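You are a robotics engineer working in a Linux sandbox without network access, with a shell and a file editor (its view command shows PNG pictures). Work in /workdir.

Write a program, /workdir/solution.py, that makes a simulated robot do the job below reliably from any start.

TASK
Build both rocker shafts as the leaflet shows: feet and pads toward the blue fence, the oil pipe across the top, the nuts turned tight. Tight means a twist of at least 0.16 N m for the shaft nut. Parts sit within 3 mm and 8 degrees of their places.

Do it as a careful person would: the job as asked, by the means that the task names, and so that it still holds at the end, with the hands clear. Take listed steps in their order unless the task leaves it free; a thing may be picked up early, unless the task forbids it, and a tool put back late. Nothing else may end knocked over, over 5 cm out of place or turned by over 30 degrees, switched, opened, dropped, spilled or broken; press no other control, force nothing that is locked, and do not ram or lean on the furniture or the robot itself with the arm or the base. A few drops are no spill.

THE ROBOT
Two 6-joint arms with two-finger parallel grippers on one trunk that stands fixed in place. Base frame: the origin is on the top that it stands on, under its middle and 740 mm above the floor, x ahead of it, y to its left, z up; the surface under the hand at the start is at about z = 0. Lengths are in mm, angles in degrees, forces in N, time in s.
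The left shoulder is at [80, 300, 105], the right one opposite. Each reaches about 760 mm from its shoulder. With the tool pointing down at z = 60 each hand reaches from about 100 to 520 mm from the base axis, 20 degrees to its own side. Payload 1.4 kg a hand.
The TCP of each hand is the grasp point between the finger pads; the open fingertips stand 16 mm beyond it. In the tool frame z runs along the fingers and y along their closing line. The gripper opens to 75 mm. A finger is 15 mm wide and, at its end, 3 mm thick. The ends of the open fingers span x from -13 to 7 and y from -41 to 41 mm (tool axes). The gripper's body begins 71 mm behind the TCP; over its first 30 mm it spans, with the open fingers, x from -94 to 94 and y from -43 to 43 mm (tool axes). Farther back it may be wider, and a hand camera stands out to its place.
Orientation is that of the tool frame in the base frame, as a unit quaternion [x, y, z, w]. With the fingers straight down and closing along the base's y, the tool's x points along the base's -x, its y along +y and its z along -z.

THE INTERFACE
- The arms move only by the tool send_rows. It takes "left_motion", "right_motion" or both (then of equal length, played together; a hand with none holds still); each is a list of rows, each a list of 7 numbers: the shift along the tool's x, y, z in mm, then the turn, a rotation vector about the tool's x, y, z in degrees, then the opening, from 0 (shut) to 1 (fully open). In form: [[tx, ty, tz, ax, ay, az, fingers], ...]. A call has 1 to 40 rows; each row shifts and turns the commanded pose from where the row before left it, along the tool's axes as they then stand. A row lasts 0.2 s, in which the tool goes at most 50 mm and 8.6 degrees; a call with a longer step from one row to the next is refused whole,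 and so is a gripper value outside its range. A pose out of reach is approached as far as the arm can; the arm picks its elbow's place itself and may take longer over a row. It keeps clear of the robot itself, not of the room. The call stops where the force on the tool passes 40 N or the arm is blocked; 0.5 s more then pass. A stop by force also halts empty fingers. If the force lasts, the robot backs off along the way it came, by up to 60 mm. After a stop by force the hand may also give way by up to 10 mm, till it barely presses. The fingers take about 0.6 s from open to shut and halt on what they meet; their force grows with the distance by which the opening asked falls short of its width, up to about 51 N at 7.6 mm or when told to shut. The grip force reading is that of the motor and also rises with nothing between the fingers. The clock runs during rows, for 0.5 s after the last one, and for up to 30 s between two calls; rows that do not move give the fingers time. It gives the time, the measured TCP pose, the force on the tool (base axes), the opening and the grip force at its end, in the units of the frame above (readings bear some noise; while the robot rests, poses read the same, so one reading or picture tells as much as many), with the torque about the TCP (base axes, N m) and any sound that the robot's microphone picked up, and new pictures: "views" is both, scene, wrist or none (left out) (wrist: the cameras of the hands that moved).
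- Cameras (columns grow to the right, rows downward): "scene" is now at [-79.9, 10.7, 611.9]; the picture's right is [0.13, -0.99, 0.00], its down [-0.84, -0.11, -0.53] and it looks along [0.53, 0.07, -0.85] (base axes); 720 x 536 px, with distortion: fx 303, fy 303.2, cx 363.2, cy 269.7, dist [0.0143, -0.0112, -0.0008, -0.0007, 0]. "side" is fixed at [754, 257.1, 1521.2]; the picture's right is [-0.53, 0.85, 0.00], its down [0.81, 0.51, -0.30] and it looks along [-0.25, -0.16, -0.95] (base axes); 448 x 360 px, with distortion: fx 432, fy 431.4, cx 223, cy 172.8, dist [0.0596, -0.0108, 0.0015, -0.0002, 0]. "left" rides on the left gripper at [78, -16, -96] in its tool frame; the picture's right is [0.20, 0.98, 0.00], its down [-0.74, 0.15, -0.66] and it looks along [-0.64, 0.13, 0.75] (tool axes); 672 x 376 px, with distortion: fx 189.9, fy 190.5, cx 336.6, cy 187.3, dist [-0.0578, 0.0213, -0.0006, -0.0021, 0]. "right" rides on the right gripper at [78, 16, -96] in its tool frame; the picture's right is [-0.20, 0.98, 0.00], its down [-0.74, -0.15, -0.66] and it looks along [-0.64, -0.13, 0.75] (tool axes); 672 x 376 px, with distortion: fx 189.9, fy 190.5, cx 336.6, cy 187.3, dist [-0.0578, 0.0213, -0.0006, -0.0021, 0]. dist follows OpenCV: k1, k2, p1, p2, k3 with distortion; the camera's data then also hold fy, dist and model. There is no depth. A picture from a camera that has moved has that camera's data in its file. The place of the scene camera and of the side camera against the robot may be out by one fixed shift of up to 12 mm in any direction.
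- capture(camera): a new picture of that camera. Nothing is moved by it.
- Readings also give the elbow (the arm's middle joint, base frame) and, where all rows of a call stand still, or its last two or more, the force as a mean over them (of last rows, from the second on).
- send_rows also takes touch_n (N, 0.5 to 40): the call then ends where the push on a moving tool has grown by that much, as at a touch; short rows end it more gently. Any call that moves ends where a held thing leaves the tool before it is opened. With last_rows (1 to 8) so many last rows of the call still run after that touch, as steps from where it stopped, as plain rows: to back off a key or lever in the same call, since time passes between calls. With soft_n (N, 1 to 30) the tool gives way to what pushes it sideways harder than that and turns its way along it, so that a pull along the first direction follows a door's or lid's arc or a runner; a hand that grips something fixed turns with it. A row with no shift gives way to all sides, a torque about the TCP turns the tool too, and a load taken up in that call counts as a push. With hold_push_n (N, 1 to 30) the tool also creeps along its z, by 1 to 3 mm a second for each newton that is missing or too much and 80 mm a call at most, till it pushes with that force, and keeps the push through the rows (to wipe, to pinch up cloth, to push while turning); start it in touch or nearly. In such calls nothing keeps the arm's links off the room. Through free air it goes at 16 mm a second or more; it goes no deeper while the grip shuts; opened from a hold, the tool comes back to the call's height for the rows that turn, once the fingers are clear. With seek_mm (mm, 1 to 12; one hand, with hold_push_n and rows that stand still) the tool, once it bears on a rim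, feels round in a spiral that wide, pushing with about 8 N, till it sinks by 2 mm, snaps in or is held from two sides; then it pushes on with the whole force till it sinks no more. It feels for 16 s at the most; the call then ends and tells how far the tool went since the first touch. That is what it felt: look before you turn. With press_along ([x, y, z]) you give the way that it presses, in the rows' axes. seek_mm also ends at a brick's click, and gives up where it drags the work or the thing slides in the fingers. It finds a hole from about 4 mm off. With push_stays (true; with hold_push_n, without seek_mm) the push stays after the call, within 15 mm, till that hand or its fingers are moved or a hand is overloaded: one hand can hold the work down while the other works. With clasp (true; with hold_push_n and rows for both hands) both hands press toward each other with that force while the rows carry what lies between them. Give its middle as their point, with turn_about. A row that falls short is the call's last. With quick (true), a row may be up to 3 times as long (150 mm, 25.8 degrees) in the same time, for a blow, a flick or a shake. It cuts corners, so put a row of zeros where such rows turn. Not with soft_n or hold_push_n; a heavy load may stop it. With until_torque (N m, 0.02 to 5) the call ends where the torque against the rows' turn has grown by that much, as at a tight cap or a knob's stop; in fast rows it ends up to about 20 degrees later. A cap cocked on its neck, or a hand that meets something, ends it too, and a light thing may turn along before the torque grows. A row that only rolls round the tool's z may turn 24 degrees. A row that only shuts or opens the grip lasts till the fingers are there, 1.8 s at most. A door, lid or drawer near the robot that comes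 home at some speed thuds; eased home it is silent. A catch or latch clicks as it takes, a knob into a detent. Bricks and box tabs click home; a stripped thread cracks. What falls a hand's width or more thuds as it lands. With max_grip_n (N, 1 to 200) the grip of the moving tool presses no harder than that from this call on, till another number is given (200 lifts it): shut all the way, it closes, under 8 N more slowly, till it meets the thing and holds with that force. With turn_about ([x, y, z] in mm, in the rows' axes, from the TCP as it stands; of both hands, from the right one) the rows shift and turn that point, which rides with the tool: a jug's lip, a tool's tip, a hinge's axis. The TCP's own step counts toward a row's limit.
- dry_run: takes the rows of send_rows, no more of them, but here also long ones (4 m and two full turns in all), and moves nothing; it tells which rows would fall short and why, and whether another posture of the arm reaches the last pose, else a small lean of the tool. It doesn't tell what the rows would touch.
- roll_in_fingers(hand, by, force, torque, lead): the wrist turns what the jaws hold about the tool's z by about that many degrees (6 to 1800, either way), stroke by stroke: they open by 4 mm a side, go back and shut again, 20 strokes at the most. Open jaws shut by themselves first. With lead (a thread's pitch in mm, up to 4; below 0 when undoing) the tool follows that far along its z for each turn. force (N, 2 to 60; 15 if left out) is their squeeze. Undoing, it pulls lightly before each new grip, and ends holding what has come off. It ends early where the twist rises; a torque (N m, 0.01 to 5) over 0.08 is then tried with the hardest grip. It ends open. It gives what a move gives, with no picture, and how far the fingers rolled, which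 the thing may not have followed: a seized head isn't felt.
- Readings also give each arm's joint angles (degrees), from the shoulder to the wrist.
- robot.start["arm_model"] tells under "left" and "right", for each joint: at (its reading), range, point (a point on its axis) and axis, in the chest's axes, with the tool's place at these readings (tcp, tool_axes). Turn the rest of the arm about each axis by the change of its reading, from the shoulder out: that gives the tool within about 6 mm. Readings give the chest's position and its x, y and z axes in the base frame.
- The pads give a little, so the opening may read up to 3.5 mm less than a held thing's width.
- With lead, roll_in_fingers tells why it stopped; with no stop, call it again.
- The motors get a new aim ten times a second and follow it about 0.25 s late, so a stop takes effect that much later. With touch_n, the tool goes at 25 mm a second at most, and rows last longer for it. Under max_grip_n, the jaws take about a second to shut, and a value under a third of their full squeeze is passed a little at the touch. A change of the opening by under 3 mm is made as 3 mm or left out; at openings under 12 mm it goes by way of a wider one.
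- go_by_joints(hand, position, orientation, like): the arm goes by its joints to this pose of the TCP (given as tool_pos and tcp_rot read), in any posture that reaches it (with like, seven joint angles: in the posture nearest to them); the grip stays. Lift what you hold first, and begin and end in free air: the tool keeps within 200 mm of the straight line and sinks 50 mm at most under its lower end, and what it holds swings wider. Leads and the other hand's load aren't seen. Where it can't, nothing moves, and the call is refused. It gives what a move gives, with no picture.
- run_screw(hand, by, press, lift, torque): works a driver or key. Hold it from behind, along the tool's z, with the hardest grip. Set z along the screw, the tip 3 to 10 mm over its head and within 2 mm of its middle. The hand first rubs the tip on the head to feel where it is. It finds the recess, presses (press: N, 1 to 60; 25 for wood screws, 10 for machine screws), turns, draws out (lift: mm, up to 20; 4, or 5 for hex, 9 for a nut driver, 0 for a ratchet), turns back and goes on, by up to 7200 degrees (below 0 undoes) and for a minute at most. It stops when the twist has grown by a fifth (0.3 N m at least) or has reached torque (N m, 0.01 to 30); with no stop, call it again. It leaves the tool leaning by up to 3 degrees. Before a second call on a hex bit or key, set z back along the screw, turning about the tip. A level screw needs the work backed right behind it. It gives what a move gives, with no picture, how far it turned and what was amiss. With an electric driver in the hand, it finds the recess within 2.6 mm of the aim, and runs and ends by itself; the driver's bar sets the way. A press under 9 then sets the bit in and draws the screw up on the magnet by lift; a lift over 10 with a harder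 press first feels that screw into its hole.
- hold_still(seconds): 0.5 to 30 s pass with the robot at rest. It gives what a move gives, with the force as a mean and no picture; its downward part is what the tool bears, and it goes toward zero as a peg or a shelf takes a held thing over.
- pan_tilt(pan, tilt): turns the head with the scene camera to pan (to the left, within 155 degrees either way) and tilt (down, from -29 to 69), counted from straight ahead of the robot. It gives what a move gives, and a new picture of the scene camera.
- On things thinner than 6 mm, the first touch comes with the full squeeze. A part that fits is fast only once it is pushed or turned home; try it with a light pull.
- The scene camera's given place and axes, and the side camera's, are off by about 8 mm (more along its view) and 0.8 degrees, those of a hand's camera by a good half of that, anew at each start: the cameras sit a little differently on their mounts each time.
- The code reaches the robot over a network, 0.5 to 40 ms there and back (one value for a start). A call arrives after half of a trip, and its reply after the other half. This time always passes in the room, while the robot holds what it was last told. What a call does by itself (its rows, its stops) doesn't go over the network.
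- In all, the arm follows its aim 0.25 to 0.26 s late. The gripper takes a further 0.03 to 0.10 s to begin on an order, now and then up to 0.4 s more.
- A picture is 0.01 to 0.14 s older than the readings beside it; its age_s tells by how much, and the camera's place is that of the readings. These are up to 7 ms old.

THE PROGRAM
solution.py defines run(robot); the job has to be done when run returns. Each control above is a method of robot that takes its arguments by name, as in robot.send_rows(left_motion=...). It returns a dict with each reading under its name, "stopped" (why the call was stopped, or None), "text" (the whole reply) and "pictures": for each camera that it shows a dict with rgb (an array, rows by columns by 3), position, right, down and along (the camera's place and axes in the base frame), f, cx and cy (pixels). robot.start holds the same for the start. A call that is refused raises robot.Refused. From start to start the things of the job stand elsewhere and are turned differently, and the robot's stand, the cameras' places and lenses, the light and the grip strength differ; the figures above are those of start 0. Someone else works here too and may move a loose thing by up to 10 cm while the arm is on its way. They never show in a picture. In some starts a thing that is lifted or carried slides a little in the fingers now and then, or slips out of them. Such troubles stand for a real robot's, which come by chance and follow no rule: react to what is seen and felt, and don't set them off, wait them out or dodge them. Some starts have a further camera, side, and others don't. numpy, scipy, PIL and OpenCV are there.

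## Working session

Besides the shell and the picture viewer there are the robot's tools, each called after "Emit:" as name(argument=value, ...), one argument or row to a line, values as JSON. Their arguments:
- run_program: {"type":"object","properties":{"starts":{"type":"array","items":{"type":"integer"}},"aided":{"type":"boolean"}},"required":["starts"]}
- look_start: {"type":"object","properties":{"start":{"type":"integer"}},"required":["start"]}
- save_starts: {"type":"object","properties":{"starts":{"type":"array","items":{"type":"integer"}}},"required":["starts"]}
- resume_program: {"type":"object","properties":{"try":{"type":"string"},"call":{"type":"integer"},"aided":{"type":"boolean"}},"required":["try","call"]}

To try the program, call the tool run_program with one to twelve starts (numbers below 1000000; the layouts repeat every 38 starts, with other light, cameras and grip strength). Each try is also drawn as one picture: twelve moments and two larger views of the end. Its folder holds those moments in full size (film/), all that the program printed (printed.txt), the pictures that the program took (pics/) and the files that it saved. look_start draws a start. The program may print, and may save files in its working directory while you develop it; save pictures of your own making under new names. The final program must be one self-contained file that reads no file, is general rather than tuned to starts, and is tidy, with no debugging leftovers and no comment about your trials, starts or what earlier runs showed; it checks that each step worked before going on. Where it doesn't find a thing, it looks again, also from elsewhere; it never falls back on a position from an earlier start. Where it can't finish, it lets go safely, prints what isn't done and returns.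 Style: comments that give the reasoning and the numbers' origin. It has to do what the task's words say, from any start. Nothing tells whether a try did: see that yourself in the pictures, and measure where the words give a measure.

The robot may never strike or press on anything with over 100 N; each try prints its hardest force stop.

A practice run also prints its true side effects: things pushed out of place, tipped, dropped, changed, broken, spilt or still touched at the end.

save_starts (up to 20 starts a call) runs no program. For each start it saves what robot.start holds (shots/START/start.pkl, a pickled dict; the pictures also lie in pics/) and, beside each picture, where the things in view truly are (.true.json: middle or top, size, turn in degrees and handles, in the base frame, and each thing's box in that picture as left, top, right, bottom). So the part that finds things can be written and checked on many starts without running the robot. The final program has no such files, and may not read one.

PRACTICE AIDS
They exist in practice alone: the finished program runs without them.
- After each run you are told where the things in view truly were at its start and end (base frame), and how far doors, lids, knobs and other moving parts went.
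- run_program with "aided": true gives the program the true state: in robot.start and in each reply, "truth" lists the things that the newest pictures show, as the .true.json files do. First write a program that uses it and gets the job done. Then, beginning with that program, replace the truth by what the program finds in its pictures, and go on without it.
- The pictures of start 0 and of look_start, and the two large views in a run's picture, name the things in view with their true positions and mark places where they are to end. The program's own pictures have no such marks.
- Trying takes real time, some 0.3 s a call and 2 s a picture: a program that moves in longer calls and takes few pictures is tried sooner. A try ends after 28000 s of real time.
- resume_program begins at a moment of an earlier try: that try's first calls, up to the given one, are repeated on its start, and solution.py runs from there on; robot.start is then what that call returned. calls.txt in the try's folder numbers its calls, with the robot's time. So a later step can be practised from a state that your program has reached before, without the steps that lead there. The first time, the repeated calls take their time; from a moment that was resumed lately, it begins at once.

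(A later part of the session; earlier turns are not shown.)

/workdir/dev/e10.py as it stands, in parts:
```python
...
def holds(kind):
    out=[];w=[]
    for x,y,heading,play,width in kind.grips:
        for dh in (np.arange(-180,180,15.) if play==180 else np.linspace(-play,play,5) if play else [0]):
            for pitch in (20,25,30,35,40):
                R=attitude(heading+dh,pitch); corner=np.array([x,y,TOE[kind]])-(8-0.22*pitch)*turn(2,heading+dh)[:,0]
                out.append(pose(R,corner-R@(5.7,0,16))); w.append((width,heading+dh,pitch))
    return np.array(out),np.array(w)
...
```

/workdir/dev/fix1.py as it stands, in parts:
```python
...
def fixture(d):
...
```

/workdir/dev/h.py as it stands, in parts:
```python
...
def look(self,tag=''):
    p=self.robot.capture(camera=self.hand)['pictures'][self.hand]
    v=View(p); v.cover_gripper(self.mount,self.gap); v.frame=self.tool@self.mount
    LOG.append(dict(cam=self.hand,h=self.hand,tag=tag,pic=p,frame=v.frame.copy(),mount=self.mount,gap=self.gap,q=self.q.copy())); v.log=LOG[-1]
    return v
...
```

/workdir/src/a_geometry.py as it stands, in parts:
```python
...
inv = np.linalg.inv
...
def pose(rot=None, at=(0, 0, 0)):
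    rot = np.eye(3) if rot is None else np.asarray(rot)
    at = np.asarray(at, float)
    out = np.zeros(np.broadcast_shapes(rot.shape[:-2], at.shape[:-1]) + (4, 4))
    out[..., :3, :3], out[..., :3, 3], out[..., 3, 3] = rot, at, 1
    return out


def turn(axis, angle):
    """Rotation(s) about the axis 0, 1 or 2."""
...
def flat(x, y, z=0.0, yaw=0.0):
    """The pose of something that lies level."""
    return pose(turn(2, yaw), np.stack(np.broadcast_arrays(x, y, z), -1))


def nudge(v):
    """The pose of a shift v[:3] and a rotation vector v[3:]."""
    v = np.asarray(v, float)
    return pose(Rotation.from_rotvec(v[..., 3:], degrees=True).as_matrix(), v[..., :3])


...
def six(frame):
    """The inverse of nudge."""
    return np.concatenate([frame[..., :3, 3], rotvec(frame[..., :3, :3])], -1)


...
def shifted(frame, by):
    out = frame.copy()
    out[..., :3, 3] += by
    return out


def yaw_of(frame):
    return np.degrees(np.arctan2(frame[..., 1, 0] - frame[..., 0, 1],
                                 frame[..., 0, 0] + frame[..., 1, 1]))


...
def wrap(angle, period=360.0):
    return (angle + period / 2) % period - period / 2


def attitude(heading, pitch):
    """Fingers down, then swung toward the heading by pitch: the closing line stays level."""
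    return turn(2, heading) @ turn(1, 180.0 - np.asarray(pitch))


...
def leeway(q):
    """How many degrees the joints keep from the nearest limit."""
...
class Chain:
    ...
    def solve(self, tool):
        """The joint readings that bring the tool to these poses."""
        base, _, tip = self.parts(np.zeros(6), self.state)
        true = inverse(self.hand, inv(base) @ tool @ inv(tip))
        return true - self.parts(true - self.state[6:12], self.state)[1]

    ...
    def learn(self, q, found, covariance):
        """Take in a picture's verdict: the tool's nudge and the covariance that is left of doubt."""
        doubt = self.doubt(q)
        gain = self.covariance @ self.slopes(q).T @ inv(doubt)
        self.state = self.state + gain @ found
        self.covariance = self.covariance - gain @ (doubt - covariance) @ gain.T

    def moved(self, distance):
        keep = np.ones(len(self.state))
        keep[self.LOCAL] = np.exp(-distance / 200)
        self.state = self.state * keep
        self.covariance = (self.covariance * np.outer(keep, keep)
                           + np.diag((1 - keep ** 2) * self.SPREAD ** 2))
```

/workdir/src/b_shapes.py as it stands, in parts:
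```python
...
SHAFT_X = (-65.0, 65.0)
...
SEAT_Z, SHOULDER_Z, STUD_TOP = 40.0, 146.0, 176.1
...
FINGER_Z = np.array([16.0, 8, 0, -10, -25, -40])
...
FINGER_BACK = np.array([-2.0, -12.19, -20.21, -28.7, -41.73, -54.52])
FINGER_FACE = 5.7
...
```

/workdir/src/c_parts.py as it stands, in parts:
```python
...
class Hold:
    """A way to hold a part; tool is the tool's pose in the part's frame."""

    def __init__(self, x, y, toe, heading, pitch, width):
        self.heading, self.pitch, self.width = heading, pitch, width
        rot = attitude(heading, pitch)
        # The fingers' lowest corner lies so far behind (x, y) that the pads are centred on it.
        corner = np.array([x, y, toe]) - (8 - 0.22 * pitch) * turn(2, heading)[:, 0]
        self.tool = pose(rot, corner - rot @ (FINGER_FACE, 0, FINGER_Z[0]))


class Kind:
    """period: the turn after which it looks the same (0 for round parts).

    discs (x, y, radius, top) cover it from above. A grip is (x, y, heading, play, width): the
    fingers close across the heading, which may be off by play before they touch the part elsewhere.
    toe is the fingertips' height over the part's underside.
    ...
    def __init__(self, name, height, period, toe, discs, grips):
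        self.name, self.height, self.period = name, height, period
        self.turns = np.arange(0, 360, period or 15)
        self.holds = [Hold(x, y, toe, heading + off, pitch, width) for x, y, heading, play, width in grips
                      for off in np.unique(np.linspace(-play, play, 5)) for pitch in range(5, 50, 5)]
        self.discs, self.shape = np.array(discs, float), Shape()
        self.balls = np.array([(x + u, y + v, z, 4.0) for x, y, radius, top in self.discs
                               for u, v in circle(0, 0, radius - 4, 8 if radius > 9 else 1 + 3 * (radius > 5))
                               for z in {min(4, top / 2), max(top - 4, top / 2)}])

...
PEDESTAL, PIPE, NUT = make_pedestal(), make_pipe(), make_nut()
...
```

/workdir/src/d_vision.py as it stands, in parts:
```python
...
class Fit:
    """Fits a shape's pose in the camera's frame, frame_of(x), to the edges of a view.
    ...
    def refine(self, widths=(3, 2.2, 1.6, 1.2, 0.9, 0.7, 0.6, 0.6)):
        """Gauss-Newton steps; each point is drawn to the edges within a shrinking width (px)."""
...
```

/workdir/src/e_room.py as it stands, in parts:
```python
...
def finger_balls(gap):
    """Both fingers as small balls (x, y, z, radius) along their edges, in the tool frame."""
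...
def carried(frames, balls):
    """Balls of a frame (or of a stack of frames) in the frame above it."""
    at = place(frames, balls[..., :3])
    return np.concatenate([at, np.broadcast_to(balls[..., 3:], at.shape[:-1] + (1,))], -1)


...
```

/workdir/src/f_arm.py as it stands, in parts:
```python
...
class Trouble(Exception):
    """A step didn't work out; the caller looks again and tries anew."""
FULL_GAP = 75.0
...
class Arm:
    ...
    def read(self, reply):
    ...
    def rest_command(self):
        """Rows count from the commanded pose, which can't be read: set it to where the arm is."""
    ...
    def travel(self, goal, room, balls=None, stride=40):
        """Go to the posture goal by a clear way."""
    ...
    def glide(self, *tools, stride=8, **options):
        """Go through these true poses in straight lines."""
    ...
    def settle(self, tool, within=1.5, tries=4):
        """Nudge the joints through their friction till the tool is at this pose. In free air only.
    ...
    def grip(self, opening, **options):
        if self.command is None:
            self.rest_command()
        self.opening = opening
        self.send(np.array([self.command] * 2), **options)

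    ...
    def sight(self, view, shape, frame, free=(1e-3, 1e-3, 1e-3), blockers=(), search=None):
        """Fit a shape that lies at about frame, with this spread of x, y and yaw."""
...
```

View /workdir/v/m.png

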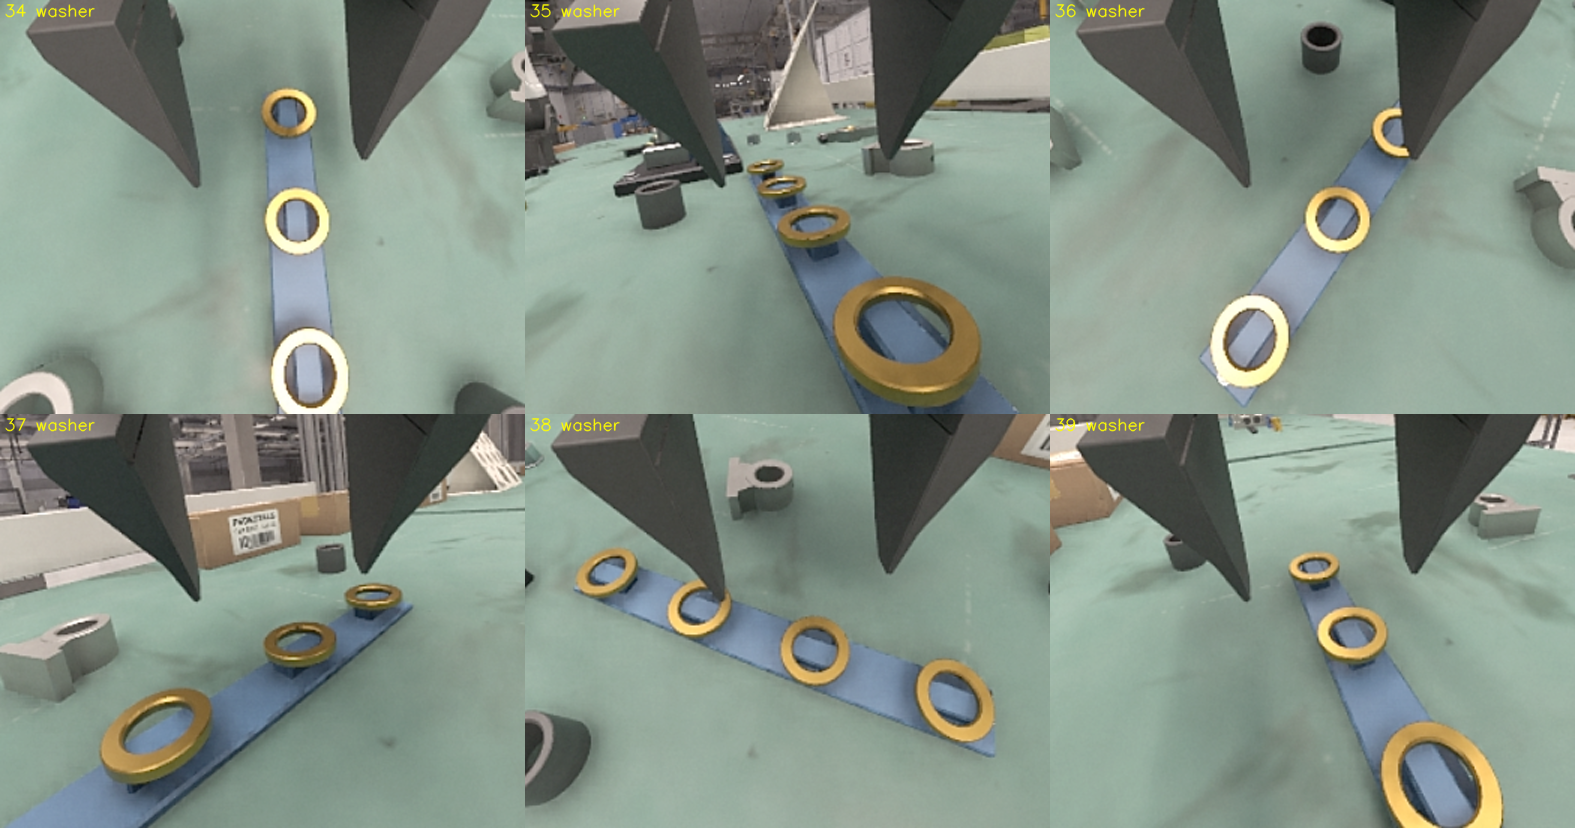

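```bash
cd /workdir; cat > src/g_plan.py <<'EOF'


# ----------------------------------------------------------------------------
# Choosing holds. A part stays level, so one hold has to do both where it lies and where it goes.
# ----------------------------------------------------------------------------
HOVER = 45.0        # the hand looks at a part from this far over its hold
OVER_STUD = STUD_TOP + 14
SPARE = 20.0        # the fingers open this much wider than the part to take it
LET_GO = 7.0        # and this much to let it go next to the fence


def comfort(chain, room, tools, gap):
    """A mark for each of the tool's poses: -inf where it is out of reach or too near something."""
    q = chain.solve(tools)
    marks = np.minimum(leeway(q), 14) / 2
    good = marks > 1
    marks[~good] = -np.inf
    if good.any():
        bulk = room.bulk(chain, q[good])
        tips = room.tips(chain, tools[good], finger_balls(gap), bench=False)
        marks[good] += np.where((bulk > 5) & (tips > 1.5),
                                np.minimum(bulk, 25) / 2.5 + np.minimum(tips, 8), -np.inf)
    return marks


def bench_marks(chain, room, kind, frames, wanted=None):
    """marks[frame, turn, hold]: how well the hand takes the part there, or sets it down."""
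    frames = frames[:, None] @ flat(0, 0, 0, kind.turns)
    marks = np.full(frames.shape[:2] + (len(kind.holds),), -np.inf)
    for k in np.flatnonzero(np.isfinite(wanted)) if wanted is not None else range(len(kind.holds)):
        hold = kind.holds[k]
        tools = hold.at(frames.reshape(-1, 4, 4))
        low = comfort(chain, room, tools, hold.width + SPARE)
        good = np.isfinite(low)
        low[good] = np.minimum(low[good], comfort(chain, room, shifted(tools[good], (0, 0, HOVER)),
                                                  hold.width + SPARE))
        marks[..., k] = low.reshape(frames.shape[:2]) - hold.awkward
    return marks


def shaft_marks(chain, room, kind, seat):
    """marks[turn, hold] for putting a part on its seat, and how far over it the hand must let go.

    The fence and the shaft's top keep the gripper from the lower seats; the part slides the rest.
    """
    heights = np.r_[np.arange(OVER_STUD - seat[2, 3], 0, -4.0), 0]
    marks = np.full((len(kind.turns), len(kind.holds)), -np.inf)
    drops = np.zeros(marks.shape)
    for (i, yaw), (k, hold) in product(enumerate(kind.turns), enumerate(kind.holds)):
        tools = seat @ flat(0, 0, heights, yaw) @ hold.tool
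        reach = leeway(chain.solve(tools)).min() if hold.pitch >= 20 else 0
        if reach < 3:
            continue
        clear = np.isfinite(comfort(chain, room, tools, hold.width + LET_GO))
        last = np.argmin(np.r_[clear, False]) - 1
        # The part must be well on the shaft by then; the pipe and the nuts go all the way.
        if last >= 0 and heights[last] <= max(0, SHOULDER_Z - 25 - seat[2, 3]):
            drops[i, k] = heights[last]
            # A steep hand sees the part and the stud from above, not edge on.
            marks[i, k] = min(reach, 12) - 0.25 * heights[last] - 0.3 * hold.pitch
    return marks, drops


def best_of(marks):
    """The highest mark and its indices."""
    return (marks.max(), *np.unravel_index(marks.argmax(), marks.shape))


def widest_swing(chain, room, seat):
    """The hold on a nut that can turn it farthest in one stroke: its mark, the hold and the headings."""
    headings = np.arange(-60, 241, 5.0)
    best = (-np.inf, None, None)
    for hold in NUT.holds[1:]:
        marks = np.min([comfort(chain, room, seat @ flat(0, 0, z, headings) @ hold.tool, hold.width + 12)
                        for z in (0, 12, OVER_STUD - seat[2, 3])], 0)
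        for count in (23, 21, 13, 11):      # strokes of 110, 100, 60 or 50 degrees
            spans = np.lib.stride_tricks.sliding_window_view(marks, count).min(1)
            mark = spans.max() + 0.6 * count - 0.2 * hold.pitch
            if mark > best[0]:
                best = (mark, hold, headings[[spans.argmax() + count - 1, spans.argmax()]])
    return best
EOF
python3 - <<'EOF'
import re
p='/workdir/src/c_parts.py'; s=open(p).read()
s=s.replace('''    def __init__(self, x, y, toe, heading, pitch, width):
        self.heading, self.pitch, self.width = heading, pitch, width
''','''    def __init__(self, x, y, toe, heading, off, pitch, width):
        heading = heading + off
        self.heading, self.pitch, self.width, self.toe = heading, pitch, width, toe
        self.awkward = 0.1 * abs(off)
''')
s=s.replace('''corner - rot @ (FINGER_FACE, 0, FINGER_Z[0]))
''','''corner - rot @ (FINGER_FACE, 0, FINGER_Z[0]))

    def at(self, frames):
        """The tool's poses for a part that lies at frames; the fingertips stay over the bench."""
        tools = frames @ self.tool
        tools[..., 2, 3] += np.maximum(0, -self.toe - frames[..., 2, 3])
        return tools
''')
s=s.replace('''[Hold(x, y, toe, heading + off, pitch, width) for x, y, heading, play, width in grips
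''','''[Hold(x, y, toe, heading, off, pitch, width) for x, y, heading, play, width in grips
''')
open(p,'w').write(s)
EOF
cat > src/i_moves.py <<'EOF'


# ----------------------------------------------------------------------------
# What a hand does with a part.
# ----------------------------------------------------------------------------
FOUND = 0.5         # the share of a shape's edges that a picture shows where the thing is there
CLOSE_SEARCH = ((1.5, 1000, 1.0),)
CLOSE_WIDTHS = (1.5, 1.2, 0.9, 0.7, 0.6, 0.6)

# The bores have only half a millimetre of play, less than the arm can aim. So a part comes down
# tilted and a little off, is swept across till its low rim catches the shaft, which centres it,
# and is then righted. Columns: height over the shaft's rim, shift toward the hand, tilt (near
# side low), shift to the left, roll (left side low), swing about the shaft.
ROUND_ENTRY = [(3, 2.5, 7, 0, 0, 0), (-5, 2.5, 7, 0, 0, 0), (-7, -4, 7, 0, 0, 0), (-14, -2, 0, 0, 0, 0),
               (-20, 0, 0, 0, 0, 0)]
ENTRIES = {
    # The foot passes the fence by under a millimetre, so this sweep runs along the fence.
    PEDESTAL: [(6, 3, -1, 0, 0, 0), (-4, 3, -1, 0, 0, 0), (-6, 0, -1, 2, 4, 0), (-7, -2, 0, 2, 5, 0),
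               (-8, -2, 0, -4, 5, 0), (-14, -1, 0, -2, 0, 0), (-20, 0, 0, 0, 0, 0)],
    # The near eye goes on first, then the far one is swung across its stud.
    PIPE: [(3, 2, 4, 0, 0, 0), (-4, 2, 4, 0, 0, 0), (-5, -3, 4, 0, 0, 0), (-8, -1, 3, 0, 3, 1.2),
           (-11, 0, 0.5, 0, 3, 1.2), (-12, 0, 0, 0, 3, -1.2), (-15, 0, 0, 0, 0, -0.5), (-19, 0, 0, 0, 0, 0)],
    NUT: [(3, 2, 8, 0, 0, 0), (-4, 2, 8, 0, 0, 0), (-5, -3, 8, 0, 0, 0), (-8, -1.5, 0, 0, 0, 0),
          (-10, 0, 0, 0, 0, 0)]}


def heading_of(tool):
    """The way that the hand faces; the closing line lies across it."""
    return np.degrees(np.arctan2(-tool[0, 1], tool[1, 1]))


class Hand(Arm):
    """An arm with its load: kind is the part that it holds, hold the tool's pose in that part's frame."""

    def __init__(self, robot, hand):
        super().__init__(robot, hand)
        self.kind, self.hold, self.width = None, None, 0.0

    @property
    def part(self):
        return self.tool @ inv(self.hold)

    def load_balls(self):
        return None if self.kind is None else carried(inv(self.hold), self.kind.balls)

    def grips(self):
        """The pads give a little, so the opening reads up to 3.5 mm under the part's width."""
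        return self.width - 5 < self.gap < self.width + 3.5

    def see_load(self, view, spread):
        """Correct the hold by a picture. The pads leave the part free along and about the heading's
        level and upright axes only, and a loose fit would lock on the wrong rim; hence the spreads."""
        middle = flat(0, 0, self.kind.middle, heading_of(self.hold))
        camera = inv(self.hold @ self.mount)
        fits = [Fit(view, self.kind.shape, lambda x: camera @ middle @ nudge(x) @ inv(middle), wide)
                .search(rounds).refine(CLOSE_WIDTHS) for wide, rounds in (
                    (np.multiply(spread, [1, 0.3, 1.5, 0.3, 1.5, 2]), ((1.5, 1000, 0.8),)),
                    ([4, 0.4, 4, 0.8, 8, 5], ((2.5, 3000, 1.0), (1.5, 1500, 0.3))))]
        fit = fits[fits[1].support > fits[0].support + 0.08]     # it has slid in the fingers
        note("  load", fits[0].x, fits[0].support, "wide", fits[1].x, fits[1].support, fit=fit)
        if fit.support < 0.42:
            raise Trouble("the %s doesn't sit in the fingers as it should" % self.kind.name)
        self.hold = inv(self.mount @ fit.frame_of(fit.x))

    def take(self, part, turn_by, hold, room):
        """Pick a loose part up; it is looked at twice on the way, as it may have been moved."""
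        kind = part.kind
        frame = part.frame @ flat(0, 0, 0, turn_by)
        self.travel(self.chain.solve(shifted(hold.at(frame), (0, 0, HOVER))), room)
        self.grip(min(FULL_GAP, hold.width + SPARE))
        for free, search in (((6, 6, 12 if kind is NUT else 6), ((3, 3000, 1.2), (1.5, 1500, 0.4))),
                             ((1.5, 1.5, 2), CLOSE_SEARCH)):
            fit = self.sight(self.look(), kind.shape, frame, free[:2] + (free[2] if kind.period else 1e-3,),
                             search=search)
            note("  see", kind.name, fit.x, fit.support, fit=fit)
            if fit.support < FOUND:
                raise Trouble("the %s isn't where it was" % kind.name)
            frame = part.frame = self.learn(fit)
            target = hold.at(frame)
            if self.tool[2, 3] > target[2, 3] + HOVER / 2:
                self.glide(shifted(target, (0, 0, 24)), shifted(target, (0, 0, 2)))
                if self.tool[2, 3] > target[2, 3] + 10:
                    raise Trouble("the fingers met something beside the %s" % kind.name)
            self.settle(target, 1.5 if self.tool[2, 3] > target[2, 3] - 1 else 1.0)
        # The closing fingers push the part to the middle between them.
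        grasp = inv(frame) @ self.tool
        self.hold = grasp @ pose(at=(0, (inv(grasp) @ inv(hold.tool @ inv(hold.tool)) @ hold.tool)[1, 3], 0))
        self.width = hold.width
        self.grip(0)
        note("  grasp off", six(inv(target) @ self.tool), "gap", self.gap)
        if not self.grips():
            raise Trouble("the fingers missed the %s" % kind.name)
        self.kind = kind
        self.glide(shifted(self.tool, (0, 0, HOVER)))
        self.see_load(self.look(), 1.5)

    def let_go(self, spare):
        """The arm is eased first: opened under load, it would spring on against the work."""
        self.rest_command()
        self.kind = None
        self.grip(min(FULL_GAP, self.width + spare))

    def set_down(self, frame, room):
        """Put the load on the bench; gives the pose in which it lies."""
        target = frame @ self.hold
        self.travel(self.chain.solve(shifted(target, (0, 0, HOVER))), room, self.load_balls())
        self.see_load(self.look(), 1)
        target = frame @ self.hold
        self.glide(shifted(target, (0, 0, 15)), shifted(target, (0, 0, -3)), stride=6)
        lies = self.part
        note("  set down", six(inv(frame) @ lies))
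        if lies[2, 3] > 8:
            raise Trouble("something is in the way on the bench")
        self.let_go(SPARE)
        self.glide(shifted(self.tool, (0, 0, HOVER)), stride=12)
        return flat(*lies[:2, 3], 0, yaw_of(lies))

    def aim(self, work):
        """One picture gives the load's place in the hand and the hand's place at the fixture."""
        view = self.look()
        self.see_load(view, 1)
        work.sight(self, view)

    def thread(self, work, seat, drop, room):
        """Put the load on its shaft or stud, lower it to drop over its seat and let it go."""
        kind = self.kind
        on_stud = kind in (PIPE, NUT)
        rim = STUD_TOP if on_stud else SHOULDER_Z
        heading = heading_of(inv(work.fixture) @ seat @ self.hold)
        x = (inv(work.fixture) @ seat)[0, 3]
        if kind is PIPE:
            heading = 180 * round(heading / 180)
            x = SHAFT_X[heading != 0]
        axis = work.fixture @ flat(x, 0, 0, 90 if kind is PEDESTAL else heading)
        level = shifted(seat, (0, 0, -seat[2, 3]))

        def at(z, back=0, tilt=0, side=0, roll=0, swing=0):
            return (axis @ pose(turn(2, swing) @ turn(1, -tilt) @ turn(0, -roll), (-back, side, z))
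                    @ inv(axis) @ level @ self.hold)

        def height():
            return self.part[2, 3]

        self.travel(self.chain.solve(at(OVER_STUD, 0, 3)), room, self.load_balls())
        self.aim(work)
        self.settle(at(STUD_TOP + 8, 0, 3), 1.5)
        ready = (STUD_TOP + 5, 1.5, 3) if on_stud else (SHOULDER_Z + 12, 1.5, 2)
        if not on_stud:
            self.glide(at(STUD_TOP - 6, 0, 2), at(*ready), stride=6)
            if height() > STUD_TOP - 6:
                raise Trouble("the %s didn't go over the stud" % kind.name)
        entry = np.array(ENTRIES.get(kind, ROUND_ENTRY), float) + (rim, 0, 0, 0, 0, 0)
        # Should it miss, the next tries go a little to either side.
        for back, side in ((0, 0), (0, 0), (0, 1.5), (0, -1.5), (1.5, 0), (-1.5, 0)):
            self.aim(work)
            self.settle(at(*ready, side), 1.0)
            self.glide(*[at(*step) for step in entry + (0, back, 0, side, 0, 0)], stride=4)
            note("  entry", six(inv(level) @ self.part), self.force)
            if height() < rim - (4 if kind is NUT else 9):
                break
            self.glide(at(rim + 4), at(*ready), stride=6)
        else:
            raise Trouble("the %s doesn't go on" % kind.name)
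        last = seat[2, 3] + drop
        if kind is not NUT:
            for z in np.linspace(height(), last, int(max(0, height() - last) / 30) + 2)[1:]:
                self.glide(at(z))
                note("  down", z, six(inv(level) @ self.part), self.force)
                if height() > z + 10:
                    raise Trouble("the %s jams on the shaft" % kind.name)
        self.let_go(LET_GO)
        self.glide(at(OVER_STUD), stride=14)

    def square(self, work, seat, room):
        """Turn a rocker true on its shaft: both fingertips push its front, either side of the hub."""
        gap, short = 42.0, 12.0
        pitches = np.arange(25, 60, 5.0)
        back = np.c_[FINGER_BACK, 0 * FINGER_Z, FINGER_Z]
        tools = []
        for rot in attitude(90, pitches):
            # The tips reach 9 mm down the rocker's side, which stands 8.7 mm before the shaft.
            edge = back @ rot.T
            reach = np.interp(edge[0, 2] + np.array([0, 9]), edge[:, 2], edge[:, 1]).max()
            tools.append(seat @ pose(rot, (0, -8.7 - reach, 5 - edge[0, 2])))
        way = seat[:3, 1]
        marks = np.minimum(*[comfort(self.chain, room, shifted(np.array(tools), -d * way), gap)
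                             for d in (short, 45)])
        if not np.isfinite(marks.max()):
            return False
        tool = tools[marks.argmax()]
        self.grip(gap)
        self.travel(self.chain.solve(shifted(tool, -45 * way)), room)
        work.sight(self, self.look())
        self.glide(shifted(tool, -short * way))
        self.settle(shifted(tool, -short * way), 1.2)
        self.glide(shifted(tool, 3 * way), stride=3)
        note("  square", pitches[marks.argmax()], six(inv(tool) @ self.tool), self.force)
        self.glide(shifted(tool, -45 * way))
        return True

    def see_nut(self, work, frame):
        """The pose of a nut on its stud, from about this one."""
        view = self.look()
        work.sight(self, view)
        camera = inv(view.frame) @ frame
        fit = Fit(view, NUT.shape, lambda x: camera @ flat(*np.moveaxis(x, -1, 0)), [0.5, 0.5, 2.5, 25])
        fit.search(((1.5, 2000, 1.0),)).refine(CLOSE_WIDTHS)
        note("  nut", fit.x, fit.support, frame[2, 3] + fit.x[2], fit=fit)
        if fit.support < FOUND:
            raise Trouble("the nut isn't on its stud")
        return frame @ flat(0, 0, *fit.x[2:])

    def tighten(self, work, seat, hold, headings, room):
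        """Run a nut down in strokes about the stud, then turn it tight. Gives the twist.

        The wrist can't point straight down at this height, so the whole hand swings round the stud.
        """
        first, last = headings
        gap = hold.width + 12
        self.width = hold.width

        def swing(height, start, end):
            return [seat @ flat(0, 0, height, h) @ hold.tool
                    for h in np.linspace(start, end, int(abs(end - start) / 10) + 2)[1:]]

        def heading():
            return wrap(heading_of(inv(seat) @ self.tool) - 90) + 90

        def close_on(nut, start):
            self.glide(*swing(nut[2, 3] - seat[2, 3], heading(), start), stride=45)
            self.settle(swing(nut[2, 3] - seat[2, 3], start, start)[0], 2, 2)
            self.grip(0)
            if not self.grips():
                raise Trouble("the fingers missed the nut")

        self.grip(gap)
        self.travel(self.chain.solve(swing(OVER_STUD - seat[2, 3], first, first)[0]), room)
        nut = self.see_nut(work, shifted(seat, (0, 0, work.nut_height(seat))))
        self.glide(swing(nut[2, 3] - seat[2, 3], first, first)[0])
        for stroke in range(70):
            # A free nut is turned square by the closing fingers, so any heading will do for it.
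            close_on(nut, first)
            met = self.glide(*swing(nut[2, 3] - seat[2, 3] - 1.5, first, last), stride=45, until_torque=0.22)
            note("  stroke", stroke, heading(), self.torque, met)
            self.let_go(gap - hold.width)
            nut = shifted(nut, (0, 0, -THREAD_PITCH * (first - heading()) / 360))
            if met or stroke % 4 == 0:
                nut = self.see_nut(work, nut)
            if not met or nut[2, 3] > seat[2, 3] + NUT_HOME:
                continue
            # The stop lets the arm spring back. So the last bit is done slowly, from a fresh grip
            # on the flats, till the twist is well over what is asked plus the joints' friction.
            start = first - (first - yaw_of(inv(seat) @ nut)) % 60
            close_on(nut, start + 60 * (start < last + 20))
            start = heading()
            self.rest_command()
            for by in np.arange(2, 31, 2.0):
                self.command = self.chain.solve(swing(nut[2, 3] - seat[2, 3], start, start - by)[-1])  # TEST
            return 0
        raise Trouble("the nut doesn't come home")
EOF
```

```text
(no output)
```

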